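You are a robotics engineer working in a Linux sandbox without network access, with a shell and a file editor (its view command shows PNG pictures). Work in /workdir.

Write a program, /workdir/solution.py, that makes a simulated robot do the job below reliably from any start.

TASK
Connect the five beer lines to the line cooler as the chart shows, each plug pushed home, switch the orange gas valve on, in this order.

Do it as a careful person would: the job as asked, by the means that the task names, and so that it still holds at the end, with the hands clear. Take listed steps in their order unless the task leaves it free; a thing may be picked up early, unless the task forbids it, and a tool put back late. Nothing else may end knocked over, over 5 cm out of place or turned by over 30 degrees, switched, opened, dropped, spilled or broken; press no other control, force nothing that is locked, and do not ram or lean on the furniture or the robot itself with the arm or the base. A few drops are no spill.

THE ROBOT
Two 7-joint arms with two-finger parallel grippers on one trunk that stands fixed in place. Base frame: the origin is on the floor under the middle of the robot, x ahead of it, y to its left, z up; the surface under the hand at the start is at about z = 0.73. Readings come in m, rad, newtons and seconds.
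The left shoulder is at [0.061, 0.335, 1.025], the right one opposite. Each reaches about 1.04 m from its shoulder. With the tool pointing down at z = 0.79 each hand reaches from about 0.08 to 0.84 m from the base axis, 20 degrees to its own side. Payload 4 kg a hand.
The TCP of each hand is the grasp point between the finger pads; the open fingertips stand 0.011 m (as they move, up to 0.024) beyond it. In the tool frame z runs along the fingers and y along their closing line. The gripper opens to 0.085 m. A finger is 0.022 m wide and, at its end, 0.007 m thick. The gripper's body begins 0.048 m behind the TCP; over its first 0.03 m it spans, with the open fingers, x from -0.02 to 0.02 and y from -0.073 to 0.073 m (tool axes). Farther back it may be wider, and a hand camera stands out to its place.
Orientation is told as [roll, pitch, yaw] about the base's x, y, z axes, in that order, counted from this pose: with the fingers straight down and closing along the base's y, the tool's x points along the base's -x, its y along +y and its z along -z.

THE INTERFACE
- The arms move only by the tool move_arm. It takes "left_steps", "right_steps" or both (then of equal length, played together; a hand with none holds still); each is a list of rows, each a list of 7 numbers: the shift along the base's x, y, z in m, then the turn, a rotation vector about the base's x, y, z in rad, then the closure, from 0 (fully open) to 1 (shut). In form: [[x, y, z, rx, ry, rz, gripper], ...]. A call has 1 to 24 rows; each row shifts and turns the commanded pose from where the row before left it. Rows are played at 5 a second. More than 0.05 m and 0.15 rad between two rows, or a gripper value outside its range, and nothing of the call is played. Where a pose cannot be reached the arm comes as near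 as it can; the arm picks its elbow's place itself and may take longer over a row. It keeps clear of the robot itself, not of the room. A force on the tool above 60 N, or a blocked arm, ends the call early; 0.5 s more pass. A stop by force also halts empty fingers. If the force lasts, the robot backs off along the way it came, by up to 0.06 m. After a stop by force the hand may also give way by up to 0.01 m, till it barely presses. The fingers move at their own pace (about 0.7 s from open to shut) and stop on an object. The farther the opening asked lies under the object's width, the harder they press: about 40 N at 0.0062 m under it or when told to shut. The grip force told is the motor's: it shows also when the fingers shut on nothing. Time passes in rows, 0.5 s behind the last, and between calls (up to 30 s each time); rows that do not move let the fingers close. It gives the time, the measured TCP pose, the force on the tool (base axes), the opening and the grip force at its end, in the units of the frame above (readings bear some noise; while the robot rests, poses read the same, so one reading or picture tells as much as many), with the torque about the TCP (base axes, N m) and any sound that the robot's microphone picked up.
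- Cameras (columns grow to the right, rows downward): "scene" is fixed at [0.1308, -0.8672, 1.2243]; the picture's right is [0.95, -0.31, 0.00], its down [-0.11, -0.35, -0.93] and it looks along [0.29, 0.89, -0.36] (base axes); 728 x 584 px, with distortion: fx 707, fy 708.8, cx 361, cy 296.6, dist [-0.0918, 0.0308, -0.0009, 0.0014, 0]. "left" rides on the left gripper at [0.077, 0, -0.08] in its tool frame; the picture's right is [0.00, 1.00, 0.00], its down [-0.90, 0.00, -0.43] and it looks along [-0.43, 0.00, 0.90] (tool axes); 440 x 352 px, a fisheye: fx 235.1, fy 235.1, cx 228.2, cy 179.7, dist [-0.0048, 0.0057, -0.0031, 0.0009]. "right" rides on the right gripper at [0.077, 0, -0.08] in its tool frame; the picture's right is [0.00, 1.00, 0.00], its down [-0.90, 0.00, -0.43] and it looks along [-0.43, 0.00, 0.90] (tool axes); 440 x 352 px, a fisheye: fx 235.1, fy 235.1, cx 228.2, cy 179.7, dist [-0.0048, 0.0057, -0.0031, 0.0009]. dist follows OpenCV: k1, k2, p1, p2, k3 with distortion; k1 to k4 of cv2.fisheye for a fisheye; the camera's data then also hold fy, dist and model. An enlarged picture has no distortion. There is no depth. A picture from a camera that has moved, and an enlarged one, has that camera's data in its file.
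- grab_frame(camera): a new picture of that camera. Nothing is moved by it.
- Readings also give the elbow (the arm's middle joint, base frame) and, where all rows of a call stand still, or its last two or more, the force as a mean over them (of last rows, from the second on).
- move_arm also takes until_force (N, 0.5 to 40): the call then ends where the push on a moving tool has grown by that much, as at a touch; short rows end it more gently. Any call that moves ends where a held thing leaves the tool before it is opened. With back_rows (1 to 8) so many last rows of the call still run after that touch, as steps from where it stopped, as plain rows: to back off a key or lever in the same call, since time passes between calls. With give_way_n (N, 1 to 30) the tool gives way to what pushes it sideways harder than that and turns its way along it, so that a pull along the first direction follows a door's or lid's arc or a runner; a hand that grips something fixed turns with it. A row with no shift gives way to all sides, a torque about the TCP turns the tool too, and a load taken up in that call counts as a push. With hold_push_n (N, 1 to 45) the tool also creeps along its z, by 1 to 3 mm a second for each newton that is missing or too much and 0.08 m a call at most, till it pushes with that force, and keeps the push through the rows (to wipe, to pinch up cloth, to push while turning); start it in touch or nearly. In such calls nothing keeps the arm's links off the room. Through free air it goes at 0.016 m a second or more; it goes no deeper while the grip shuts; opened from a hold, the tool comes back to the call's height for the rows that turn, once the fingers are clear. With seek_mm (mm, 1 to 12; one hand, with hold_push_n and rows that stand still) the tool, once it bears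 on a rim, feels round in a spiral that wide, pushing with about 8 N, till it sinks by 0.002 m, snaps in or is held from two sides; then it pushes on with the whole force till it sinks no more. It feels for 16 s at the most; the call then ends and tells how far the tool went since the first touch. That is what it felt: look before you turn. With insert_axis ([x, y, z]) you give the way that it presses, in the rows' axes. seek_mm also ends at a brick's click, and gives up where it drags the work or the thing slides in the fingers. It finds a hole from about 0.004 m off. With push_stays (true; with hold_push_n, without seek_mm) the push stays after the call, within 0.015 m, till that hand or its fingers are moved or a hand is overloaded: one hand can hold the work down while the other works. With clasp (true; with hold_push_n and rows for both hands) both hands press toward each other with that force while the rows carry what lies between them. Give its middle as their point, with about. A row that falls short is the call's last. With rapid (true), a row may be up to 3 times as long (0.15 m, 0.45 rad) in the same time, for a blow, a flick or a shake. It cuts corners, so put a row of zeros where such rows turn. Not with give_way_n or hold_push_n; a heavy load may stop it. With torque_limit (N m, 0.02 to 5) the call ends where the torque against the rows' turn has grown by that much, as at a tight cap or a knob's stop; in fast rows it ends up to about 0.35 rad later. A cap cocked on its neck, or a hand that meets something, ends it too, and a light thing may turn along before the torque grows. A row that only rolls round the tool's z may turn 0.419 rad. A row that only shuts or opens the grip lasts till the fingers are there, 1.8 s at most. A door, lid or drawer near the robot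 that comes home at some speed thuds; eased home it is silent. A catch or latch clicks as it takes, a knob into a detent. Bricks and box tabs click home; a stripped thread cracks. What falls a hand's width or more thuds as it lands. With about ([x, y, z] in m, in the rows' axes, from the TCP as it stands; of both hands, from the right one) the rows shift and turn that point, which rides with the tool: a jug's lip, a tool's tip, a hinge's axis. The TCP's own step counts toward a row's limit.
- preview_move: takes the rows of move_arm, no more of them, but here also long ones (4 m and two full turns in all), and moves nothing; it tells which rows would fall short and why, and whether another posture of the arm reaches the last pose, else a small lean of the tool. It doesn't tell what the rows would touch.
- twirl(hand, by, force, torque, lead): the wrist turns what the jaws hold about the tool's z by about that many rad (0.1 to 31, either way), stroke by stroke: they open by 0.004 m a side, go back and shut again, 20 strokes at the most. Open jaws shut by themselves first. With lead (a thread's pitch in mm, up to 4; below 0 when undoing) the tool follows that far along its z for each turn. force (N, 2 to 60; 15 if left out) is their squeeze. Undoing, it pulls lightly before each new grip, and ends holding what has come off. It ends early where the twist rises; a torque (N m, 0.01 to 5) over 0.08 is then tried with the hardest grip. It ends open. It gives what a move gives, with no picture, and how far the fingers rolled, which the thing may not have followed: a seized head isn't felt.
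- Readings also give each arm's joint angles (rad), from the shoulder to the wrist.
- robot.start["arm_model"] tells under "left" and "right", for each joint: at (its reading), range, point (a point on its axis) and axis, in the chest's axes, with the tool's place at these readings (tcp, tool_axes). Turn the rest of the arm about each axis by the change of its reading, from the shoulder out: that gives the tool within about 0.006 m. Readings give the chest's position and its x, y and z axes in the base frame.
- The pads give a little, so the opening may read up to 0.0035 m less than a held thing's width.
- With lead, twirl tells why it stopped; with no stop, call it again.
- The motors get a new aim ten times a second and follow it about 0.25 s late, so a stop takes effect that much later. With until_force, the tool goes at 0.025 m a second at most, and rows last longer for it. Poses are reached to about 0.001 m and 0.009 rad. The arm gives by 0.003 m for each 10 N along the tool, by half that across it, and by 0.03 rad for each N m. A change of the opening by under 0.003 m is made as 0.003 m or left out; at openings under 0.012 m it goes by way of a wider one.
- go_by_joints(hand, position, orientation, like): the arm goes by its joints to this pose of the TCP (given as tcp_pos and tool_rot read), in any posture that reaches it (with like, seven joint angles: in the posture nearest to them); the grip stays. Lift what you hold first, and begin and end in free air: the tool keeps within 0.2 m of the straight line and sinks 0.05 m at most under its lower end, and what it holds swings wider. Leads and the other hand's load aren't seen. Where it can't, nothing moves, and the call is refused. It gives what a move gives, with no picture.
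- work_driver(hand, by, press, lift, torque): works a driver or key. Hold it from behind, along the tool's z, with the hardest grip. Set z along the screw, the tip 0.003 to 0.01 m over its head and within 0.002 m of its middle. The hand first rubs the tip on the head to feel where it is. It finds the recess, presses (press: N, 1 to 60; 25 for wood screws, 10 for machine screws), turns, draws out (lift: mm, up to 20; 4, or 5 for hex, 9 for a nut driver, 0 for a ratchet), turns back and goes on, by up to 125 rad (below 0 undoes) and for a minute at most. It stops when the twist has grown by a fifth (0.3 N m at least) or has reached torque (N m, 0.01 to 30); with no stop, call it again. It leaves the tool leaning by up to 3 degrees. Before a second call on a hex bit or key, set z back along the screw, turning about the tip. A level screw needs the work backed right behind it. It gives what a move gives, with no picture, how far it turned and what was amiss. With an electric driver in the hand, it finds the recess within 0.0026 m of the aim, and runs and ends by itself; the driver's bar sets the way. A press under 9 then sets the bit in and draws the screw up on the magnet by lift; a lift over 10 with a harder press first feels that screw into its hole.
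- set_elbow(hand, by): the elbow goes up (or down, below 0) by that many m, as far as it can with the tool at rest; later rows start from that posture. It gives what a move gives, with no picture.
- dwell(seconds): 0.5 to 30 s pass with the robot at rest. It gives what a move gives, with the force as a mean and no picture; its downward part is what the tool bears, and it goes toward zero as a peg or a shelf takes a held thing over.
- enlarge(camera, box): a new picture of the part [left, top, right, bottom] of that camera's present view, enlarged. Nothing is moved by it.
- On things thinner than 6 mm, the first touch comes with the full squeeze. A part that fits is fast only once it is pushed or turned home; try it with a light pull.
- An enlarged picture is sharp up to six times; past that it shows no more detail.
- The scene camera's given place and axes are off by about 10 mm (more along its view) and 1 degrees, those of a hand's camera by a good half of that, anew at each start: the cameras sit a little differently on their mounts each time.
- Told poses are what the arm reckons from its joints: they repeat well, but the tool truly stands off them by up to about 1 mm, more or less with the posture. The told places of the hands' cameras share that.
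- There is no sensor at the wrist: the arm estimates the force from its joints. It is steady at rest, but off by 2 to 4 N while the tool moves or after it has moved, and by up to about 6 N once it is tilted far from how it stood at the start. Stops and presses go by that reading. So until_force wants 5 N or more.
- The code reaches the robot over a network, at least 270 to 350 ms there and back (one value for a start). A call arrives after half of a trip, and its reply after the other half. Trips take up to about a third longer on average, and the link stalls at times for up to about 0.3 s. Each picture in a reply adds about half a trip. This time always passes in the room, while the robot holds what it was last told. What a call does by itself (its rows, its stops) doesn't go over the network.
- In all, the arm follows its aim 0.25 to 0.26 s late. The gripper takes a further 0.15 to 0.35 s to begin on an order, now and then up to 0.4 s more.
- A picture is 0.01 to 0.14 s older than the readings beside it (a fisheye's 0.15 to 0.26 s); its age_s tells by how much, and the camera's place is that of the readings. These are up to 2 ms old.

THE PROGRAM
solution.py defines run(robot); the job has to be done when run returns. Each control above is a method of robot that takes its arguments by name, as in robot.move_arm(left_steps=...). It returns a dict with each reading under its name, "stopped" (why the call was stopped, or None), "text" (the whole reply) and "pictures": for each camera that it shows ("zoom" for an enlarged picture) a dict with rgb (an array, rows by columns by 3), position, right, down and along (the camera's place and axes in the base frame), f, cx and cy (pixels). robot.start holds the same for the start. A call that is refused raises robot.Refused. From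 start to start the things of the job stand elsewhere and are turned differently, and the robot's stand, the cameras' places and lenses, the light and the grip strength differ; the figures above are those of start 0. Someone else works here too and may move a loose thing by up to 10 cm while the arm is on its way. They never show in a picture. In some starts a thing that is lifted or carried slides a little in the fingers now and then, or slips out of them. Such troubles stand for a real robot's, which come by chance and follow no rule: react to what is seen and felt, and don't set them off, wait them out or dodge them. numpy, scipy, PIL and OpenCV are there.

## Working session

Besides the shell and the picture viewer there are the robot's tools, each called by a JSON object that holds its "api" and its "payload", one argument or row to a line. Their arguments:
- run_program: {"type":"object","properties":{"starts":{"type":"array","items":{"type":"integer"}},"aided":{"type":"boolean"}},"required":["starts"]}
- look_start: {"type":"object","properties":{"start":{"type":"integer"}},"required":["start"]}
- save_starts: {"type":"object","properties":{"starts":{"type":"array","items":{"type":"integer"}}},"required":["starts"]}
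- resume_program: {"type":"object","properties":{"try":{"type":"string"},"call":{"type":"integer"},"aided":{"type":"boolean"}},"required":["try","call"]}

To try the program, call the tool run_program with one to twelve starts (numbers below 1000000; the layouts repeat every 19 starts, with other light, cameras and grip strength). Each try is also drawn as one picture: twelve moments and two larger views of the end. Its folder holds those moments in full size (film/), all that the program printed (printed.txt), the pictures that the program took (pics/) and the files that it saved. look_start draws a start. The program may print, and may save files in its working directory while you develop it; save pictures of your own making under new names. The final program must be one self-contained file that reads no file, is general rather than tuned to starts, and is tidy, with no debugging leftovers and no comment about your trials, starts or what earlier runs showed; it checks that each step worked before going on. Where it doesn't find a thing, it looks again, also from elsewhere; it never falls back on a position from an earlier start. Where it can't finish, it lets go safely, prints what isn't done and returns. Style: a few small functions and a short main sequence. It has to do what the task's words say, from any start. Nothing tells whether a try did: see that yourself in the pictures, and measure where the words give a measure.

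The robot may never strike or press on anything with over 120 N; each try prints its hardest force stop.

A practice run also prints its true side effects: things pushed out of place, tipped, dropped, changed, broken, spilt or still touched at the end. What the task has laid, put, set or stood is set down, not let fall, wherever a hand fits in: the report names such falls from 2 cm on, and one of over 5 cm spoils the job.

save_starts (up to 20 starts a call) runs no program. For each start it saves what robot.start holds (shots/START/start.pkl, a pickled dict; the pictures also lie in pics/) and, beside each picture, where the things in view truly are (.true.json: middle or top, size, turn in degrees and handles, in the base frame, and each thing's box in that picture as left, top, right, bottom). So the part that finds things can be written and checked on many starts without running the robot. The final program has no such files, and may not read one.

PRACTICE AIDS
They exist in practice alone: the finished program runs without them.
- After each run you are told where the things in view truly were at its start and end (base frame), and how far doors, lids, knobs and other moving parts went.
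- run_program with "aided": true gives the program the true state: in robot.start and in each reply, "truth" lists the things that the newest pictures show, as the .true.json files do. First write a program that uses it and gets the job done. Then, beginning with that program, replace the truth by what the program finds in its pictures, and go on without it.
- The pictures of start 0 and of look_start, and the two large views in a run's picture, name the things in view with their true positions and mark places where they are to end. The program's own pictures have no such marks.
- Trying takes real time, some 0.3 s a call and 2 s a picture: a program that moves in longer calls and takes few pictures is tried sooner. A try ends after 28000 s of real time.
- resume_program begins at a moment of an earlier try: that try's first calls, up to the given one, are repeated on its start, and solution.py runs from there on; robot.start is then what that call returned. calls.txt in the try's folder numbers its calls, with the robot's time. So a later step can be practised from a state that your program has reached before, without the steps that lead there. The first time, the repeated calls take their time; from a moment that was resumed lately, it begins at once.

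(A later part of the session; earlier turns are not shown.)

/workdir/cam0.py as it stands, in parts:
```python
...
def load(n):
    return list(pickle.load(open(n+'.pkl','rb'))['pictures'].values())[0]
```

```bash
cd /workdir; ls; ls src runs; cat src/a_base.py
```

```text
cal0.pkl
cam0.py
e1.py
e2.py
e3.py
e4.py
lib0.py
mont.py
pics
runs
shots
solution.py
src
start0
t1.py
t2.py
t3.py
t4.py
t5.py
t6.py
v
runs:
002_start0
003_start0
004_start0
005_start0
006_start0
007_start2
007_start8

src:
a_base.py
b_cell.py
dev.py
m_survey.py
"""Connects the five beer lines as the chart shows, then switches the gas on.

The hand cameras find the sockets (which also calibrates them), read the chart
and find each plug; a plug is measured again in the hand before it is pushed home.
Lengths are in m, angles in rad, forces in N, places in the base frame.
"""
import itertools
from collections import namedtuple

import cv2
import numpy as np
from scipy import ndimage, optimize
from scipy.spatial.transform import Rotation

UP = np.array([0.0, 0.0, 1.0])
HUES = {"yellow": 49, "red": 3, "blue": 221, "green": 129, "purple": 293}
COLOURS = list(HUES)

# The things of the job. A plug is measured from the middle of its coloured body.
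COUNTER_Z, SOCKET_HEIGHT, HOLE_RADIUS = 0.73, 0.040, 0.0042
COOLER_PITCH, RAIL_PITCH = 0.05, 0.06
PLUG_RADIUS, PLUG_FRONT, PLUG_TIP, PLUG_COLLAR = 0.0075, 0.015, 0.031, -0.021
STEM = PLUG_TIP - PLUG_FRONT
BAR_LENGTH, BAR_PITCH = 0.117, 0.032
HANDLE_TOP, HANDLE_LENGTH, HANDLE_HEEL = 0.060, 0.068, 0.011

# The robot, in tool axes.
FINGERS_DOWN = np.diag([-1.0, 1.0, -1.0])
CAMERA_AT = np.array([0.077, 0.0, -0.08])
CAMERA_LOOKS = np.array([-0.431, 0.0, 0.902])
FINGERTIP, WRIST, FULL_GAP = 0.0237, -0.31, 0.085
LEAST_YAW = -1.4
TRAVEL_Z = 0.98

Pose = namedtuple("Pose", "at axes")
Plug = namedtuple("Plug", "at axis")
Box = namedtuple("Box", "at axes half")


class CannotFinish(Exception):
    """The job has to be left undone."""


# ---------------------------------------------------------------- geometry

def unit(v):
    return v / np.linalg.norm(v, axis=-1, keepdims=True)


def heading(yaw, rise=0.0):
    return np.array([np.cos(yaw) * np.cos(rise), np.sin(yaw) * np.cos(rise), np.sin(rise)])


def yaw_of(v):
    return np.arctan2(v[1], v[0])


def level_axes(yaw):
    """Columns: ahead, left and up."""
    return np.column_stack([heading(yaw), heading(yaw + np.pi / 2), UP])


def attitude(yaw, roll=0.0, lean=0.0):
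    """Tool axes for fingers that lean ahead toward yaw and are rolled about that heading."""
    return Rotation.from_euler("ZXY", [yaw, roll, -lean]).as_matrix() @ FINGERS_DOWN


def angles_of(axes):
    """The inverse of attitude, with the yaw within the wrist's range."""
    yaw, roll, pitch = Rotation.from_matrix(axes @ FINGERS_DOWN).as_euler("ZXY")
    return np.array([(yaw - LEAST_YAW) % (2 * np.pi) + LEAST_YAW, roll, -pitch])


def shifted(pose, by):
    return Pose(pose.at + by, pose.axes)


def at_height(pose, z):
    return shifted(pose, (z - pose.at[2]) * UP)


def between(start, end, step=0.04, turn=0.12):
    """Poses in even steps after start, up to end."""
    first, last = angles_of(start.axes), angles_of(end.axes)
    count = int(max(np.linalg.norm(end.at - start.at) / step, np.linalg.norm(last - first) / turn)) + 1
    return [Pose(start.at + k * (end.at - start.at), attitude(*(first + k * (last - first))))
            for k in np.arange(1, count + 1) / count]


def grid(middle, across, down, width, height, pixel):
    """The points of a flat picture of that size."""
    u = np.arange(-round(width / pixel / 2), round(width / pixel / 2) + 1) * pixel
    v = np.arange(-round(height / pixel / 2), round(height / pixel / 2) + 1) * pixel
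    return middle + u[None, :, None] * across + v[:, None, None] * down


def clearance(points, boxes):
    """Each point's distance to the nearest box; below zero inside one."""
    least = np.full(points.shape[:-1], 1.0)
    for box in boxes:
        out = np.abs((points - box.at) @ box.axes) - box.half
        least = np.minimum(least, np.linalg.norm(np.maximum(out, 0), axis=-1) + np.minimum(out.max(-1), 0))
    return least


def hand_outline(gap):
    """Points on the edges of the gripper and its cameras, in tool axes."""
    half = gap / 2
    finger = [(0.011, half + 0.007, FINGERTIP), (0.011, half + 0.012, 0.012), (0.011, half + 0.0135, -0.008),
              (0.0135, half + 0.031, -0.019), (0.0135, 0.067, -0.064), (0.0135, 0.067, -0.075)]
    knuckle = [(0.0195, half + 0.016, -0.011), (0.0195, 0.02, -0.08), (0.03, 0.03, -0.098),
               (0.034, 0.034, -0.3)]
    lamp = [(-0.06, 0.02, -0.083), (-0.06, 0.02, -0.12)]
    camera = [(0.06, 0.02, -0.068), (0.098, 0.02, -0.078), (0.098, 0.02, -0.11), (0.085, 0.046, -0.135)]
    points = []
    for edge, sides in ((finger, (1, -1)), (knuckle, (1, -1)), (lamp, (1,)), (camera, (1,))):
        line = np.vstack([np.linspace(a, b, int(np.linalg.norm(np.subtract(a, b)) / 0.012) + 2)
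                          for a, b in zip(edge, edge[1:])])
        points += [line * (x, y, 1) for x in sides for y in (1, -1)]
    return np.vstack(points)


# ---------------------------------------------------------------- pictures

class View:
    """A picture of a hand camera; mount is that camera's shift and turn off its told place."""

    def __init__(self, picture, tool_axes, mount):
        self.picture, self.tool_axes = picture, tool_axes
        self.rgb = picture["rgb"].astype(np.float32)
        self.focal = np.array([picture["f"], picture.get("fy", picture["f"])])
        self.middle = np.array([picture["cx"], picture["cy"]])
        self.remount(mount)

    def remount(self, mount):
        turn = Rotation.from_rotvec(self.tool_axes @ mount[3:]).as_matrix()
        self.origin = self.picture["position"] + self.tool_axes @ mount[:3]
        self.axes = turn @ np.column_stack([self.picture[k] for k in ("right", "down", "along")])

    def radius(self, angle):
        """How far out in the picture a ray at that angle to the lens's axis lies."""
        if self.picture.get("model") != "fisheye":
            return np.tan(np.minimum(angle, 1.5))
        return angle * np.polyval([*self.picture["dist"][::-1], 1], np.minimum(angle, 1.5) ** 2)

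    def project(self, points):
        seen = (points - self.origin) @ self.axes
        out = np.hypot(seen[..., 0], seen[..., 1]) + 1e-12
        return seen[..., :2] * (self.radius(np.arctan2(out, seen[..., 2])) / out)[..., None] * self.focal + self.middle

    def rays(self, pixels):
        flat = (np.asarray(pixels) - self.middle) / self.focal
        out = np.linalg.norm(flat, axis=-1, keepdims=True) + 1e-12
        table = np.linspace(0, 1.45, 2000)
        angle = np.interp(out, self.radius(table), table)
        return np.concatenate([flat / out * np.sin(angle), np.cos(angle)], -1) @ self.axes.T

    def on_plane(self, pixels, point, normal):
        rays = self.rays(pixels)
        return self.origin + rays * (((point - self.origin) @ normal) / (rays @ normal))[..., None]

    def warp(self, image, points):
        """What image, laid over this picture, shows at a grid of points."""
        pixels = self.project(points).astype(np.float32)
        return cv2.remap(image, pixels[..., 0], pixels[..., 1], cv2.INTER_LINEAR)

    def grey(self):
        return self.rgb.mean(-1)

    def tint(self, hue, spread=16):
        """For each pixel, from 0 to 1, how surely it has that hue."""
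        red, green, blue = np.moveaxis(cv2.GaussianBlur(self.rgb, (0, 0), 0.5), -1, 0)
        a, b = red - (green + blue) / 2, (green - blue) * 0.866
        strength = np.hypot(a, b) / (np.maximum(np.maximum(red, green), blue) + 10)
        off = np.abs((np.degrees(np.arctan2(b, a)) - hue + 180) % 360 - 180)
        return (np.clip((strength - 0.15) / 0.2, 0, 1) * np.clip((spread + 4 - off) / 8, 0, 1)).astype(np.float32)

    def colour(self, name):
        return self.tint(HUES[name], 16 if name in ("yellow", "red") else 26)


def blobs(mask, least):
    """The pixels (column, row) of each patch of the mask with at least that area."""
    labels, _ = ndimage.label(mask)
    found = []
    for number, (rows, columns) in enumerate(ndimage.find_objects(labels), 1):
        pixels = np.argwhere(labels[rows, columns] == number)[:, ::-1] + (columns.start, rows.start)
        if len(pixels) >= least:
            found.append(pixels)
    return found


def bar_of(points):
    """The two ends and the width of the bar that flat points fill."""
    middle = points.mean(0)
    spread, directions = np.linalg.eigh(np.cov(points.T))
    width, length = np.sqrt(12 * np.maximum(spread, 0))
    return middle + np.outer([-0.5, 0.5], directions[:, 1] * length), width


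# ---------------------------------------------------------------- the hands

class Hand:
    """One arm with its gripper and camera."""

    def __init__(self, robot, name):
        self.robot, self.name, self.reply = robot, name, robot.start
        self.shoulder = np.add(robot.start["chest position"], robot.start["arm_model"][name]["point"][1])
        self.aim, self.opening, self.mount = self.pose, FULL_GAP, np.zeros(6)
        self.parked = False

    @property
    def pose(self):
        turn = Rotation.from_euler("xyz", self.reply[self.name + "_tool_rot"]).as_matrix()
        return Pose(np.array(self.reply[self.name + "_tcp_pos"]), turn @ FINGERS_DOWN)

    @property
    def force(self):
        return np.array(self.reply[self.name + "_wrist_force"])

    @property
    def gap(self):
        return self.reply[self.name + "_finger_gap"]

    def strain(self, pose):
        """How far the wrist would lie outside the range that the arm reaches with ease."""
        reach = np.linalg.norm(pose.at + WRIST * pose.axes[:, 2] - self.shoulder)
        return max(0.255 - reach, reach - 0.70, 0.0)

    def play(self, poses, **options):
        """Steps the aim through the poses. False if the robot stopped on the way."""
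        rows, self.parked = [], False
        for pose in poses:
            turn = Rotation.from_matrix(pose.axes @ self.aim.axes.T).as_rotvec()
            rows.append([float(v) for v in (*(pose.at - self.aim.at), *turn, 1 - self.opening / FULL_GAP)])
            self.aim = pose
        for first in range(0, len(rows), 24):
            self.reply = self.robot.move_arm(**{self.name + "_steps": rows[first:first + 24]}, **options)
            if self.reply["stopped"] or "out of reach" in self.reply["text"]:
                self.aim = self.pose
            if self.reply["stopped"]:
                return False
        return True

    def move(self, *goals, guard=None, settle=False):
        """Goes by way of the goals; with guard, until the force has grown by that much. True on arrival."""
        poses = []
        for start, end in zip((self.aim,) + goals, goals):
            poses += between(start, end)
        done = self.play(poses + [goals[-1]] * (2 * settle), **({"until_force": guard} if guard else {}))
        return done and np.linalg.norm(self.pose.at - goals[-1].at) < 0.006

    def travel(self, goal):
        """Goes to the goal over the top of everything on the counter."""
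        z = max(TRAVEL_Z, min(self.aim.at[2], goal.at[2]))
        way = [at_height(pose, z) for pose in (self.aim, goal) if pose.at[2] < z - 0.005]
        return self.move(*way, goal, settle=True)

    def grip(self, opening):
        self.opening = opening
        self.play([self.aim] * 3)

    def park(self):
        if not self.parked:
            self.travel(Pose(self.shoulder * (1, 1.85, 1) + (0.24, 0, 0.17), attitude(0)))
        self.parked = True

    def look(self, target=None, size=0.0):
        """A picture; with a target, one enlarged to about that size around it."""
        if target is None:
            picture = self.robot.grab_frame(camera=self.name)["pictures"][self.name]
            return View(picture, self.pose.axes, self.mount)
        pose, lens = self.pose, self.robot.start["pictures"][self.name]
        seen = (target - pose.at) @ pose.axes - CAMERA_AT - self.mount[:3]
        seen = seen @ np.column_stack([(0, 1, 0), np.cross(CAMERA_LOOKS, (0, 1, 0)), CAMERA_LOOKS])
        out = np.hypot(*seen[:2]) + 1e-9
        pixel = seen[:2] / out * np.arctan2(out, seen[2]) * lens["f"] + (lens["cx"], lens["cy"])
        frame = np.array(lens["rgb"].shape[1::-1])
        half = min(np.arctan2(size / 2, np.linalg.norm(seen)) * lens["f"], frame[1] / 2)
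        pixel = np.clip(pixel, half, frame - half)
        box = [int(v) for v in (*(pixel - half), *(pixel + half))]
        return View(self.robot.enlarge(camera=self.name, box=box)["pictures"]["zoom"], pose.axes, self.mount)


def facing(target, axes, distance):
    """The pose with those axes in which the hand camera looks at the target from that distance."""
    return Pose(target - axes @ (CAMERA_AT + distance * CAMERA_LOOKS), axes)
```

```bash
cd /workdir; cat src/b_cell.py; cat src/m_survey.py; cat src/dev.py
```

```text
# ---------------------------------------------------------------- the sockets

class Row:
    """Five sockets side by side in an upright face, counted from the left."""

    def __init__(self, middle, yaw, pitch):
        self.middle, self.yaw, self.pitch = middle, yaw, pitch
        self.sightings = []

    @property
    def inward(self):
        return heading(self.yaw)

    @property
    def left(self):
        return heading(self.yaw + np.pi / 2)

    @property
    def holes(self):
        return self.middle + np.outer(2 - np.arange(5), self.left * self.pitch)

    def box(self, middle, half):
        """A box placed in the row's own axes: inward, left and up."""
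        return Box(self.middle + level_axes(self.yaw) @ middle, level_axes(self.yaw), np.array(half))

    def signs(self, view, image, width):
        """What stands over each socket, seen from straight ahead."""
        return [view.warp(image, grid(hole + 0.0205 * UP, -self.left, -UP, width, 0.026, 0.0005))
                for hole in self.holes]


def dark_spots(view, size):
    """The pixels at the middles of dark, oval spots of about that size on a light ground."""
    grey = view.grey()
    ground = cv2.morphologyEx(grey, cv2.MORPH_CLOSE, np.ones((int(size) * 2 + 3,) * 2, np.uint8))
    dark = 1 - grey / np.maximum(ground, 1)
    spots = []
    for pixels in blobs((dark > 0.4) & (ground > 35), max(4, 0.12 * size ** 2)):
        spread = np.linalg.eigvalsh(np.cov(pixels.T, bias=True)) + 1 / 12
        filled = len(pixels) / (4 * np.pi * np.sqrt(spread.prod()))
        if filled > 0.92 and spread[1] < 6 * spread[0] and 4 * np.sqrt(spread[1]) < 1.9 * size:
            spots.append(np.average(pixels, 0, dark[pixels[:, 1], pixels[:, 0]] - 0.35))
    return np.reshape(spots, (-1, 2))


def spot_row(view, pitch):
    """The row of sockets with that pitch, or None if the view doesn't show it."""
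    spots = dark_spots(view, 2 * HOLE_RADIUS * view.focal[0] / 0.4)
    spots = spots[view.rays(spots)[:, 2] < -0.2]
    points = view.on_plane(spots, (COUNTER_Z + SOCKET_HEIGHT) * UP, UP)
    best, least = None, 0.009
    for a, b in itertools.combinations(points, 2):
        scale = 4 * pitch / np.linalg.norm(a - b)
        if abs(scale - 1) < 0.085 and abs(a[1] - b[1]) > abs(a[0] - b[0]):
            misses = [np.linalg.norm(points - (a + k * (b - a)), axis=1).min() for k in (0.25, 0.5, 0.75)]
            cost = np.minimum(misses, 0.005).sum() + 0.02 * abs(scale - 1)
            if cost < least:
                yaw = yaw_of(np.cross((a - b) * np.sign(a[1] - b[1]), UP))
                best, least = Row((a + b) / 2, yaw, pitch), cost
    return best


def sight_holes(view, row):
    """The numbers and the pixels of the row's holes that the view shows."""
    spots = dark_spots(view, 2 * HOLE_RADIUS * view.focal[0] / np.linalg.norm(row.middle - view.origin))
    offsets = view.on_plane(spots, row.middle, row.inward)[:, None] - row.holes
    best, most = (np.zeros(0, int), np.zeros((0, 2))), 2.0
    for offset in offsets[np.linalg.norm(offsets, axis=-1) < 0.024]:
        spot, number = np.nonzero(np.linalg.norm(offsets - offset, axis=-1) < 0.009)
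        votes = len(set(number)) - np.linalg.norm(offset) / 0.015
        if len(number) >= 3 and votes + 1 > most:
            best, most = (number, spots[spot]), votes + 1
    return best


def adjust(rows, hands):
    """Fits the rows' places and the cameras' mounts to all sightings of the holes."""
    def misses(values):
        for hand, mount in zip(hands, values[:12].reshape(2, 6)):
            hand.mount = mount.copy()
        found = [values[:12] / np.tile([0.02] * 3 + [0.03] * 3, 2)]
        for row, place, guess in zip(rows, values[12:].reshape(-1, 4), start[12:].reshape(-1, 4)):
            row.middle, row.yaw = place[:3].copy(), place[3]
            found.append((place - guess) / (0.1, 0.1, 0.02, 0.2))
            for hand, view, numbers, pixels in row.sightings:
                view.remount(hand.mount)
                found.append((view.project(row.holes[numbers]) - pixels).ravel())
        return np.concatenate(found)

    start = np.concatenate([hand.mount for hand in hands] + [[*row.middle, row.yaw] for row in rows])
    misses(optimize.least_squares(misses, start, loss="soft_l1", f_scale=0.7, x_scale=0.01).x)


class Cell:
    """What is known of the workplace: the hands, the two rows of sockets and what stands in the way."""

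    def __init__(self, robot):
        self.hands = [Hand(robot, "left"), Hand(robot, "right")]
        self.cooler = self.rail = self.valve = None
        self.fixtures, self.seated, self.last_seen = [], set(), {}

    @property
    def counter(self):
        return (self.cooler.middle[2] + self.rail.middle[2]) / 2 - SOCKET_HEIGHT

    @property
    def obstacles(self):
        cooler = [self.cooler.box((0.07, 0, 0), (0.07, 0.134, 0.06))]
        rail = [self.rail.box((0.03, 0, 0), (0.03, 0.154, 0.031)),
                self.rail.box((0.03, 0, 0), (0.022, 0.142, 0.148))]
        plugs = [s.row.box((-0.018, (2 - s.number) * s.row.pitch, 0), (0.018, 0.008, 0.008)) for s in self.seated]
        return cooler + rail + plugs + self.fixtures

    def use(self, hand):
        """Gets the other hand out of the way of this one."""
        for other in self.hands:
            if other is not hand:
                other.park()
        return hand

    def nearest_hand(self, point):
        return self.use(min(self.hands, key=lambda hand: np.linalg.norm(point - hand.shoulder)))

    def room(self, poses, gap=0.025):
        """The least distance between a hand in these poses and the obstacles."""
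        outline = hand_outline(gap)
        return clearance(np.array([pose.at + outline @ pose.axes.T for pose in poses]), self.obstacles).min()


def find_row(cell, hand, pitch):
    """Looks along the counter, from the hand's own side on, for the row with that pitch."""
    side = np.sign(hand.shoulder[1])
    for y, yaw, x in ((0.16, 0, 0.36), (0.08, 0.2, 0.34), (0.22, -0.15, 0.42), (0.0, 0, 0.42), (0.3, 0.2, 0.42)):
        hand.travel(Pose(np.array([x, side * y, TRAVEL_Z]), attitude(side * yaw, lean=0.42)))
        row = spot_row(hand.look(hand.pose.at + hand.pose.axes @ (CAMERA_AT + CAMERA_LOOKS), 1.3), pitch)
        if row:
            return row
    raise CannotFinish("the sockets were not found")


def survey_row(cell, hand, row, wanted):
    """Sights the row's holes from several sides, which also calibrates the hand's camera."""
    rows = [cell.cooler, cell.rail]
    angles = ((0, 0, 0.3), (0, 0.45, 0.4), (0.5, 0, 0.45), (0, 0, 0.75), (-0.5, 0, 0.45), (0, -0.45, 0.4),
              (0.3, 0.3, 0.6), (-0.3, -0.3, 0.6), (0.3, 0, 0.2), (-0.3, 0, 0.2))
    for yaw, roll, lean in angles:
        pose = facing(row.middle + 0.012 * UP, attitude(row.yaw + yaw, roll, lean), 0.23)
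        if wanted and not hand.strain(pose) and cell.room([pose], FULL_GAP) > 0.02:
            go = hand.move if cell.room(between(hand.aim, pose), FULL_GAP) > 0.02 else hand.travel
            go(pose)
            hand.move(hand.aim, settle=True)
            view = hand.look()
            numbers, pixels = sight_holes(view, row)
            if len(numbers):
                row.sightings.append((hand, view, numbers, pixels))
                adjust(rows, cell.hands)
                wanted -= 1


def survey(cell):
    left, right = cell.hands
    cell.rail = find_row(cell, cell.use(right), RAIL_PITCH)
    cell.cooler = find_row(cell, cell.use(left), COOLER_PITCH)
    for hand, own, other in ((left, cell.cooler, cell.rail), (right, cell.rail, cell.cooler)):
        survey_row(cell, cell.use(hand), own, 4)
        survey_row(cell, hand, other, 4)
    if min(len(cell.cooler.sightings), len(cell.rail.sightings)) < 3:
        raise CannotFinish("the sockets could not be measured")


# ---------------------------------------------------------------- the chart

Socket = namedtuple("Socket", "row number colour")


def chart_point(along, row):
    """Flat chart coordinates: along the bars from their middle, and down from the top bar."""
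    return np.stack(np.broadcast_arrays(along, np.multiply(row, BAR_PITCH)), -1).astype(np.float32)


def through(homography, points):
    return cv2.perspectiveTransform(points.reshape(1, -1, 2), homography).reshape(points.shape)


def spot_chart(view):
    """The homography from the chart to the picture and the bars' colours from the top, or None."""
    tints = np.dstack([view.colour(name) for name in COLOURS])
    bars = []
    for layer in np.moveaxis(tints, -1, 0):
        for pixels in blobs(layer > 0.5, 50):
            ends, width = bar_of(pixels)
            length = np.linalg.norm(ends[1] - ends[0])
            if 5 * width < length < 25 * width and len(pixels) > 0.8 * length * width:
                rays = view.rays(ends)
                bars.append(ends if np.cross(rays[0], rays[1])[2] < 0 else ends[::-1])

    def shares(rows):
        u, v = np.round(through(homography, chart_point(np.linspace(-0.45, 0.45, 15) * BAR_LENGTH, rows[:, None]))).T
        return tints[v.clip(0, len(tints) - 1).astype(int), u.clip(0, tints.shape[1] - 1).astype(int)].mean(0)

    best, most = None, 3.3
    for upper, lower in itertools.permutations(bars, 2):
        if view.rays(upper)[:, 2].sum() < view.rays(lower)[:, 2].sum():
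            continue
        for first, second in itertools.combinations(range(5), 2):
            corners = chart_point(np.array([-0.5, 0.5, -0.5, 0.5]) * BAR_LENGTH, [first, first, second, second])
            homography = cv2.getPerspectiveTransform(corners, np.vstack([upper, lower]).astype(np.float32))
            on_bars = shares(np.arange(5.0))
            rows, colours = optimize.linear_sum_assignment(-on_bars)
            score = on_bars[rows, colours].sum() - shares(np.arange(4) + 0.5).sum() + 0.1 * (second - first)
            if score > most and on_bars[rows, colours].min() > 0.4:
                best, most = (homography, [COLOURS[k] for k in colours]), score
    return best


def chart_box(view, homography):
    """The chart as an obstacle, placed by the size of its bars in the view."""
    flat = chart_point(np.array([-0.5, 0.5, -0.5, 0.5]) * BAR_LENGTH, [0, 0, 4, 4])
    rays = view.rays(through(homography, flat)) @ view.axes
    _, turn, shift = cv2.solvePnP(np.c_[flat, np.zeros(4)], rays[:, :2] / rays[:, 2:], np.eye(3), None,
                                  flags=cv2.SOLVEPNP_IPPE)
    axes = view.axes @ cv2.Rodrigues(turn)[0]
    middle = view.origin + view.axes @ shift.ravel() + axes @ (-0.013, 0.045, 0.04)
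    return Box(middle, axes, np.array([0.148, 0.125, 0.046]))


def match_numerals(cell, view, homography):
    """For each bar, the cooler port under the numeral that stands beside the bar; None if unclear."""
    signs = np.median([cell.cooler.signs(seen, seen.grey(), 0.02) for _, seen, _, _ in cell.cooler.sightings], 0)
    likeness = np.zeros((5, 5))
    for bar in range(5):
        for pixel in (0.00058, 0.00063, 0.00068):
            flat = grid(chart_point(0.705 * BAR_LENGTH, bar), np.array([1, 0]), np.array([0, 1]), 0.04, 0.046, pixel)
            pixels = through(homography, flat.astype(np.float32))
            patch = cv2.remap(view.grey(), pixels[..., 0], pixels[..., 1], cv2.INTER_LINEAR)
            scores = [cv2.matchTemplate(patch, sign.astype(np.float32), cv2.TM_CCOEFF_NORMED).max() for sign in signs]
            likeness[bar] = np.maximum(likeness[bar], scores)
    ranked = sorted((likeness[range(5), ports].sum(), ports) for ports in itertools.permutations(range(5)))
    return ranked[-1][1] if ranked[-1][0] > max(3.0, ranked[-2][0] + 0.15) else None


def outlet_numbers(rail):
    """For each colour, the fob outlet under the label of that colour."""
    shares = np.mean([[np.mean(rail.signs(view, view.colour(name), 0.05), (1, 2)) for name in COLOURS]
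                      for _, view, _, _ in rail.sightings], 0)
    colours, numbers = optimize.linear_sum_assignment(-shares)
    if shares[colours, numbers].min() < 0.1:
        raise CannotFinish("the labels of the fob outlets could not be read")
    return dict(zip(COLOURS, numbers))


def read_chart(cell):
    """The ten sockets, line by line from the cooler port nearest to the rail: its outlet, then its port."""
    row, outlets = cell.cooler, outlet_numbers(cell.rail)
    for side, yaw, back in ((0.2, 0.35, 0.13), (0.3, 0.1, 0.1), (0.1, 0.7, 0.1), (0, 0, 0.15), (-0.4, 0, 0.15)):
        pose = at_height(Pose(row.middle + side * row.left - back * row.inward, attitude(row.yaw + yaw, lean=0.6)), 1.0)
        hand = cell.nearest_hand(pose.at)
        hand.travel(pose)
        view = hand.look()
        chart = spot_chart(view)
        if chart:
            view = hand.look(chart_box(view, chart[0]).at, 0.36)
            chart = spot_chart(view)
        ports = chart and match_numerals(cell, view, chart[0])
        if ports:
            cell.fixtures.append(chart_box(view, chart[0]))
            lines = sorted(zip(ports, chart[1]), key=lambda line: np.linalg.norm(row.holes[line[0]] - cell.rail.middle))
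            return [socket for port, colour in lines
                    for socket in (Socket(cell.rail, outlets[colour], colour), Socket(row, port, colour))]
    raise CannotFinish("the chart could not be read")


def run(robot):
    cell = Cell(robot)
    survey(cell)
    for r in (cell.cooler, cell.rail): print('ROW', r.middle, r.yaw, [(h.name[0], len(n), round(float(np.abs(v.project(r.holes[n])-p).max()),1)) for h,v,n,p in r.sightings])
    print('MOUNT', [h.mount for h in cell.hands])
    s = read_chart(cell)
    print('WIRING', [(x.colour, int(x.number)) for x in s], cell.fixtures[0].at)
    for hand, y in zip(cell.hands, (0.15, -0.27)):
        cell.use(hand)
        hand.travel(facing(cell.cooler.middle + (-0.12, y, -0.03), attitude(0, lean=-0.3), 0.31)); hand.look()
        hand.look(cell.cooler.middle + (-0.13, y+0.03, -0.03), 0.3)
    hand.travel(facing(cell.rail.middle + (-0.1, -0.2, 0), attitude(0, lean=0), 0.3)); hand.look()


# ---- development tracing
import pickle as _pk, sys as _sys
np.set_printoptions(precision=4, suppress=True, linewidth=200)
_N = [0]
_T = {'truth': {}}
_look, _play = Hand.look, Hand.play
def _who():
    f = _sys._getframe(2)
    while f.f_code.co_name in ('move', 'travel', 'grip', 'park', 'play', '<lambda>'): f = f.f_back
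    return f.f_code.co_name
def _look2(self, *a, **k):
    v = _look(self, *a, **k); _N[0] += 1
    name = f'v{_N[0]:03d}_{_who()}'; v.name = name
    _pk.dump(dict(picture=v.picture, tool=v.tool_axes, mount=self.mount, hand=self.name, pose=tuple(self.pose), gap=self.gap, truth=_T.get('last')), open(name + '.pkl', 'wb'))
    print('  PIC', name, 'call', _T.get('n'))
    return v
def _play2(self, poses, **k):
    r = _play(self, poses, **k); l = self.reply
    extra = '|'.join(x for x in l['text'].split('\n') if not x.startswith(('time', 'left_', 'right_', 'chest', 'left joints', 'right joints', 'stopped')))
    print(f"   m{_T.get('n')} {l['time']} {_who()} {self.name[0]} n{len(poses)}", self.pose.at, np.round(angles_of(self.pose.axes), 2), 'e', np.round(1000 * (self.pose.at - poses[-1].at), 1), 'F', self.force, self.gap, (l['stopped'] or '')[:90], extra[:200])
    return r
Hand.look, Hand.play = _look2, _play2
class _R:
    def __init__(s, r): s._r = r; _T['n'] = 0
    def __getattr__(s, k):
        v = getattr(s._r, k)
        if k in ('start', 'Refused'): return v
        def call(**kw):
            rep = v(**kw); _T['n'] += 1
            if rep.get('truth') and rep.get('pictures'): _T['last'] = rep['truth']
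            return rep
        return call
def _trace(name, show=lambda r: r):
    f = globals()[name]
    def g(*a, **k):
        r = f(*a, **k); print(' ', name, '->', show(r)); return r
    globals()[name] = g
_run = run
def run(robot): _run(_R(robot))
```

```bash
cd /workdir; cut -c1-220 runs/007_start2/printed.txt | head -80; ls runs/007_start2 runs/007_start2/film; python3 - <<'E'
import pickle, numpy as np
s=pickle.load(open('shots/0/start.pkl','rb'))
print(s.keys())
np.set_printoptions(precision=4,suppress=True,linewidth=200)
for h in ('left','right'):
    m=s['arm_model'][h]
    for k,v in m.items(): print(h,k,v)
E
```

```text
   m1 3.6 use l n14 [0.3103 0.5753 1.1848] [ 0.  0. -0.] e [ 12.4 -44.4 -10.1] F [-2.3 -1.2  0.3] 0.0852  left hand out of reach, approached as far as the arm can: row 11 (row 11: joint 6, 7 at its end (1 is at the shoul
   m2 6.0 find_row r n7 [ 0.3598 -0.1599  0.9795] [-0.    0.    0.42] e [-0.2  0.1 -0.5] F [ 3.2 -0.7  3.7] 0.0852  
  PIC v001_find_row call 3
   m4 10.7 use r n15 [ 0.3037 -0.5893  1.1793] [-0.01  0.    0.03] e [  4.5  30.8 -15.6] F [2.4 0.1 0.3] 0.0852  right hand out of reach, approached as far as the arm can: row 13 (row 13: joint 6, 7 at its end (1 is at t
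   m5 15.1 find_row l n14 [0.3592 0.1606 0.9795] [0.01 0.   0.42] e [-0.8  0.6 -0.5] F [-1.7 -1.2  0.3] 0.0852  
  PIC v002_find_row call 6
   m7 17.4 survey_row l n4 [0.4116 0.2339 0.8971] [0.01 0.   0.3 ] e [-0.6  1.  -0.1] F [-2.8 -1.7 -0.1] 0.0852  
   m8 18.9 survey_row l n3 [0.4115 0.2338 0.8969] [0.01 0.   0.3 ] e [-0.7  0.9 -0.3] F [-2.9 -1.7 -0.4] 0.0852  
  PIC v003_survey_row call 9
   m10 21.3 survey_row l n4 [0.4046 0.1899 0.8768] [0.01 0.45 0.41] e [-1.5  1.1 -0. ] F [-2.  -1.9 -0.3] 0.0852  
   m11 22.7 survey_row l n3 [0.4049 0.1892 0.8767] [0.01 0.45 0.41] e [-1.2  0.4 -0.1] F [-1.6 -2.  -0.8] 0.0852  
  PIC v004_survey_row call 12
   m13 25.3 survey_row l n6 [0.411  0.2048 0.8879] [ 0.51 -0.    0.46] e [-0.9  1.3  0.5] F [-0.6 -2.   0. ] 0.0852  
   m14 26.7 survey_row l n3 [0.4116 0.2047 0.8874] [ 0.51 -0.    0.46] e [-0.3  1.2  0. ] F [-1.4 -1.9 -0.2] 0.0852  
  PIC v005_survey_row call 15
   m16 29.9 survey_row l n9 [0.4092 0.2513 0.8878] [-0.15  0.01  0.46] e [ -0.2 -24.9   0.3] F [-2.3 -1.7  0.8] 0.0852  left hand out of reach, approached as far as the arm can: row 7 (row 7: joint 3, 7 at its end (1 is 
   m17 31.3 survey_row l n3 [0.4092 0.2512 0.8876] [-0.15  0.01  0.45] e [ 0.  -0.1 -0.2] F [-2.3 -1.6  0.7] 0.0852  
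  PIC v006_survey_row call 18
   m19 34.9 survey_row l n9 [ 0.4252 -0.0976  0.8961] [-0.01  0.    0.3 ] e [-1.3 -1.  -1.1] F [-1.3 -1.2 -1.5] 0.0852  
   m20 36.4 survey_row l n3 [ 0.4264 -0.0974  0.8959] [-0.01  0.    0.3 ] e [-0.1 -0.8 -1.3] F [-2.5 -1.1 -2. ] 0.0852  
  PIC v007_survey_row call 21
   m22 38.5 survey_row l n4 [ 0.4065 -0.1474  0.8794] [0.01 0.45 0.4 ] e [ 0.1 -0.2 -0.5] F [-1.6 -1.   0.1] 0.0852  
   m23 40.0 survey_row l n3 [ 0.4061 -0.1477  0.8793] [0.01 0.45 0.4 ] e [-0.3 -0.5 -0.6] F [-0.4 -0.6 -0.3] 0.0852  
  PIC v008_survey_row call 24
   m25 42.6 survey_row l n6 [ 0.4092 -0.1366  0.8863] [0.51 0.   0.45] e [-1.  -0.7 -0.9] F [-2.1 -3.1 -2.3] 0.0852  
   m26 44.0 survey_row l n3 [ 0.4096 -0.1367  0.8865] [0.5  0.   0.45] e [-0.6 -0.8 -0.7] F [-1.9 -3.3 -2.6] 0.0852  
  PIC v009_survey_row call 27
   m28 47.8 survey_row l n5 [ 0.3731 -0.1011  0.8599] [0.   0.   0.75] e [-0.3 -0.7 -0.2] F [-1.6 -1.4  1.9] 0.0852  
   m29 49.3 survey_row l n3 [ 0.3729 -0.1009  0.8597] [0.   0.01 0.75] e [-0.5 -0.5 -0.4] F [-1.8 -1.6  1.6] 0.0852  
  PIC v010_survey_row call 30
   m31 55.1 use l n24 [0.3    0.5852 1.1828] [-0.   -0.    0.03] e [  2.1 -34.5 -12.1] F [-3.4 -2.  -0.2] 0.0852  left hand out of reach, approached as far as the arm can: row 22 (row 22: joint 6, 7 at its end (1 is at t
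   m32 59.3 survey_row r n15 [ 0.4166 -0.1007  0.8972] [ 0.  -0.   0.3] e [-1.  -0.8 -0.1] F [ 3.2 -2.5  0.6] 0.0852  
   m33 60.8 survey_row r n3 [ 0.4167 -0.1001  0.8972] [ 0.  -0.   0.3] e [-0.9 -0.2 -0.1] F [ 3.3 -2.7  0.4] 0.0852  
  PIC v011_survey_row call 34
   m35 64.0 survey_row r n4 [ 0.4058 -0.1477  0.8801] [0.   0.45 0.4 ] e [-0.7 -0.5  0.1] F [2.6 1.6 2.5] 0.0852  
   m36 65.4 survey_row r n3 [ 0.4057 -0.1477  0.8801] [0.   0.45 0.4 ] e [-0.8 -0.5  0.1] F [2.6 1.6 2.4] 0.0852  
  PIC v012_survey_row call 37
   m38 68.9 survey_row r n6 [ 0.4091 -0.1363  0.8873] [ 0.51 -0.    0.45] e [-1.2 -0.4  0.2] F [ 2.  -2.   1.5] 0.0852  
   m39 70.4 survey_row r n3 [ 0.409  -0.1365  0.8872] [ 0.51 -0.    0.45] e [-1.3 -0.6  0.1] F [ 2.4 -1.6  1.6] 0.0852  
  PIC v013_survey_row call 40
   m41 73.2 survey_row r n5 [ 0.3875 -0.1139  0.8712] [ 0.2  -0.    0.63] e [ 14.3 -13.9  11.1] F [ 2.7 -0.4  1.8] 0.0852  right hand out of reach, approached as far as the arm can: row 4 (row 4: joint 1, 4 at its end (1
   m42 74.7 survey_row r n3 [ 0.3875 -0.114   0.8713] [ 0.2  -0.01  0.63] e [ 0.  -0.1  0.1] F [ 2.7 -0.4  1.8] 0.0852  
  PIC v014_survey_row call 43
   m44 76.3 survey_row r n9 [ 0.3886 -0.1119  0.8721] [ 0.19 -0.    0.63] e [ -28.8 -351.8  -25.3] F [2.8 1.3 1.5] 0.0852  right hand out of reach, approached as far as the arm can: row 1 (row 1: joint 1, 4 at its end (1
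   m45 77.7 survey_row r n3 [ 0.3885 -0.1121  0.872 ] [ 0.19 -0.    0.63] e [-0.1 -0.2 -0.1] F [2.7 1.3 1.4] 0.0852  
  PIC v015_survey_row call 46
   m47 79.3 survey_row r n8 [ 0.3891 -0.1079  0.872 ] [0.19 0.   0.63] e [ -17.2 -300.5   -8.1] F [ 2.9 -1.1  2.8] 0.0852  right hand out of reach, approached as far as the arm can: row 1 (row 1: joint 1, 4 at its end (1
   m48 80.7 survey_row r n3 [ 0.3889 -0.1068  0.872 ] [0.19 0.01 0.63] e [-0.2  1.1  0. ] F [ 2.6 -1.3  2.7] 0.0852  
  PIC v016_survey_row call 49
   m50 82.3 survey_row r n8 [ 0.3896 -0.1044  0.8728] [0.19 0.01 0.63] e [ -20.5 -308.2  -14.5] F [ 3.9 -1.3  2.1] 0.0852  right hand out of reach, approached as far as the arm can: row 1 (row 1: joint 1, 4 at its end (1
   m51 83.8 survey_row r n3 [ 0.3895 -0.1044  0.8727] [0.19 0.   0.63] e [-0.1  0.  -0.1] F [ 3.8 -1.2  2.2] 0.0852  
  PIC v017_survey_row call 52
   m53 85.3 survey_row r n9 [ 0.3895 -0.1044  0.8727] [0.19 0.   0.63] e [  16.4 -344.2   12.4] F [ 3.9 -1.2  2.1] 0.0852  right hand out of reach, approached as far as the arm can: row 1 (row 1: joint 1, 4 at its end (1
   m54 86.8 survey_row r n3 [ 0.3895 -0.1044  0.8727] [0.19 0.01 0.63] e [0. 0. 0.] F [ 3.8 -1.2  2.1] 0.0852  
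  PIC v018_survey_row call 55
   m56 88.3 survey_row r n8 [ 0.3905 -0.1012  0.8736] [0.19 0.01 0.63] e [  -7.7 -288.3    2.9] F [ 2.6 -0.6  1.8] 0.0852  right hand out of reach, approached as far as the arm can: row 1 (row 1: joint 1 at its end (1 is
   m57 89.8 survey_row r n3 [ 0.3905 -0.1013  0.8735] [0.19 0.01 0.63] e [ 0.  -0.1 -0.1] F [ 2.6 -0.7  1.8] 0.0852  
  PIC v019_survey_row call 58
   m59 91.3 survey_row r n9 [ 0.3927 -0.0908  0.8751] [0.19 0.02 0.6 ] e [ -38.6 -316.9  -27.6] F [ 1.9 -1.9  2.1] 0.0852  right hand out of reach, approached as far as the arm can: row 1 (row 1: joint 1 at its end (1 is
   m60 92.8 survey_row r n3 [ 0.3926 -0.0909  0.875 ] [0.19 0.02 0.61] e [-0.1 -0.1 -0.1] F [ 1.9 -2.   2. ] 0.0852  
  PIC v020_survey_row call 61
ROW [0.4762 0.2401 0.7702] 0.002884802732558859 [('l', 5, 0.2), ('l', 5, 0.1), ('l', 5, 0.1), ('l', 5, 0.1)]
ROW [ 0.4763 -0.0997  0.7699] 0.0022063799793441423 [('l', 4, 0.1), ('l', 5, 0.2), ('l', 5, 0.3), ('l', 5, 0.4), ('r', 4, 0.1), ('r', 5, 0.2), ('r', 5, 0.1), ('r', 5, 0.3)]
MOUNT [array([-0.0008,  0.003 , -0.0059, -0.0064, -0.0054,  0.0014]), array([ 0.0023, -0.0008,  0.0055,  0.0005,  0.0068, -0.0043])]
   m62 98.2 use r n20 [ 0.3057 -0.586   1.1804] [0.01 0.   0.04] e [  6.5  34.1 -14.5] F [ 2.1  1.9 -1.2] 0.0852  right hand out of reach, approached as far as the arm can: row 18 (row 18: joint 6, 7 at its end (1 is at 
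   m63 100.8 read_chart l n8 [0.3461 0.4405 0.9999] [0.36 0.01 0.6 ] e [ 0.5  0.8 -0.1] F [-2.2 -1.3 -0.2] 0.0852  
  PIC v021_read_chart call 64
  PIC v022_read_chart call 65
WIRING [('green', 3), ('green', 4), ('red', 1), ('red', 3), ('purple', 4), ('purple', 2), ('yellow', 0), ('yellow', 1), ('blue', 2), ('blue', 0)] [0.601  0.5649 0.8175]
   m66 105.3 run l n12 [0.3609 0.3905 0.948 ] [ 0.   0.  -0.3] e [-0.2  0.4  0.4] F [-1.3 -1.1 -0.3] 0.0852  
  PIC v023_run call 67
  PIC v024_run call 68
   m69 109.1 use l n12 [0.3065 0.588  1.1651] [ 0.    0.   -0.04] e [  8.6 -31.7 -29.8] F [-2.3 -2.6 -2.5] 0.0852  left hand out of reach, approached as far as the arm can: row 9 (row 9: joint 6, 7 at its end (1 is at th
   m70 113.3 run r n18 [ 0.3614 -0.0352  0.9815] [-0.  -0.  -0.3] e [ 0.3 -5.3 33.9] F [ 2.2  2.2 -1.6] 0.0852  right hand out of reach, approached as far as the arm can: row 15 (row 15: joint 1 at its end (1 is at the s
  PIC v025_run call 71
  PIC v026_run call 72
   m73 117.1 run r n10 [ 0.3234 -0.2996  0.9608] [ 0.    0.   -0.01] e [-0.6  0.1  0.3] F [ 1.7 -0.5  1.2] 0.0852  
  PIC v027_run call 74
runs/007_start2:
calls.txt
film
film.png
pics
printed.txt
solution.py
v001_find_row.pkl
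v002_find_row.pkl
v003_survey_row.pkl
v004_survey_row.pkl
v005_survey_row.pkl
v006_survey_row.pkl
v007_survey_row.pkl
v008_survey_row.pkl
v009_survey_row.pkl
v010_survey_row.pkl
v011_survey_row.pkl
v012_survey_row.pkl
v013_survey_row.pkl
v014_survey_row.pkl
v015_survey_row.pkl
v016_survey_row.pkl
v017_survey_row.pkl
v018_survey_row.pkl
v019_survey_row.pkl
v020_survey_row.pkl
v021_read_chart.pkl
v022_read_chart.pkl
v023_run.pkl
v024_run.pkl
v025_run.pkl
v026_run.pkl
v027_run.pkl

runs/007_start2/film:
00_0s.png
01_15s.png
02_21s.png
03_35s.png
04_48s.png
05_55s.png
06_69s.png
07_75s.png
08_87s.png
09_98s.png
10_105s.png
11_118s.png
dict_keys(['stopped', 'text', 'time', 'left_tcp_pos', 'left_tool_rot', 'left_wrist_force', 'left_ft_torque', 'left_finger_gap', 'left_grasp_force', 'left_joint angles', 'left_elbow', 'right_tcp_pos', 'right_tool_rot', 'right_wrist_force', 'right_ft_torque', 'right_finger_gap', 'right_grasp_force', 'right_joint angles', 'right_elbow', 'chest position', 'chest axes', 'pictures', 'arm_model'])
left at [0.09948, 0.22305, -0.39951, 1.34321, 0.08709, 1.59244, 2.65517]
left range [[-3.05433, 3.05433], [-2.19911, 2.19911], [-3.05433, 3.05433], [0.03491, 2.53073], [-3.05433, 3.05433], [-2.04204, 2.04204], [-3.05433, 3.05433]]
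left point [[0.06, 0.33, -0.1284], [0.0605, 0.3353, 0.0], [0.1075, 0.3371, 0.2052], [0.1508, 0.3268, 0.4109], [0.3319, 0.2235, 0.4159], [0.4253, 0.1736, 0.4182], [0.4253, 0.1736, 0.2507]]
left axis [[0.0, 0.0, -1.0], [0.0994, 0.9951, 0.0], [0.2202, -0.022, 0.9752], [0.469, 0.879, -0.0861], [0.8829, -0.469, 0.0215], [0.4691, 0.8831, 0.0009], [0.0002, 0.0009, -1.0]]
left slides [False, False, False, False, False, False, False]
left tcp [0.4253, 0.1737, 0.1087]
left tool_axes [[-1.0, 0.0019, -0.0002], [0.0019, 1.0, 0.0009], [0.0002, 0.0009, -1.0]]
right at [-0.84317, 0.40998, -1.61111, 1.47568, 0.41242, 1.6729, 2.41501]
right range [[-3.05433, 3.05433], [-2.19911, 2.19911], [-3.05433, 3.05433], [0.03491, 2.53073], [-3.05433, 3.05433], [-2.04204, 2.04204], [-3.05433, 3.05433]]
right point [[0.06, -0.33, -0.1284], [0.056, -0.3336, 0.0], [0.107, -0.4004, 0.1929], [0.1587, -0.4589, 0.3884], [0.3096, -0.317, 0.4125], [0.3882, -0.2468, 0.4234], [0.3883, -0.2466, 0.2559]]
right axis [[0.0, 0.0, 1.0], [0.7468, 0.6651, 0.0], [-0.2651, 0.2976, -0.9171], [-0.6395, 0.6576, 0.3982], [-0.7436, -0.6607, -0.1031], [-0.6642, 0.7476, -0.0005], [-0.0012, -0.0004, 1.0]]
right slides [False, False, False, False, False, False, False]
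right tcp [0.3885, -0.2466, 0.1139]
right tool_axes [[-1.0, 0.0003, -0.0012], [0.0003, 1.0, 0.0004], [0.0012, 0.0004, -1.0]]
```

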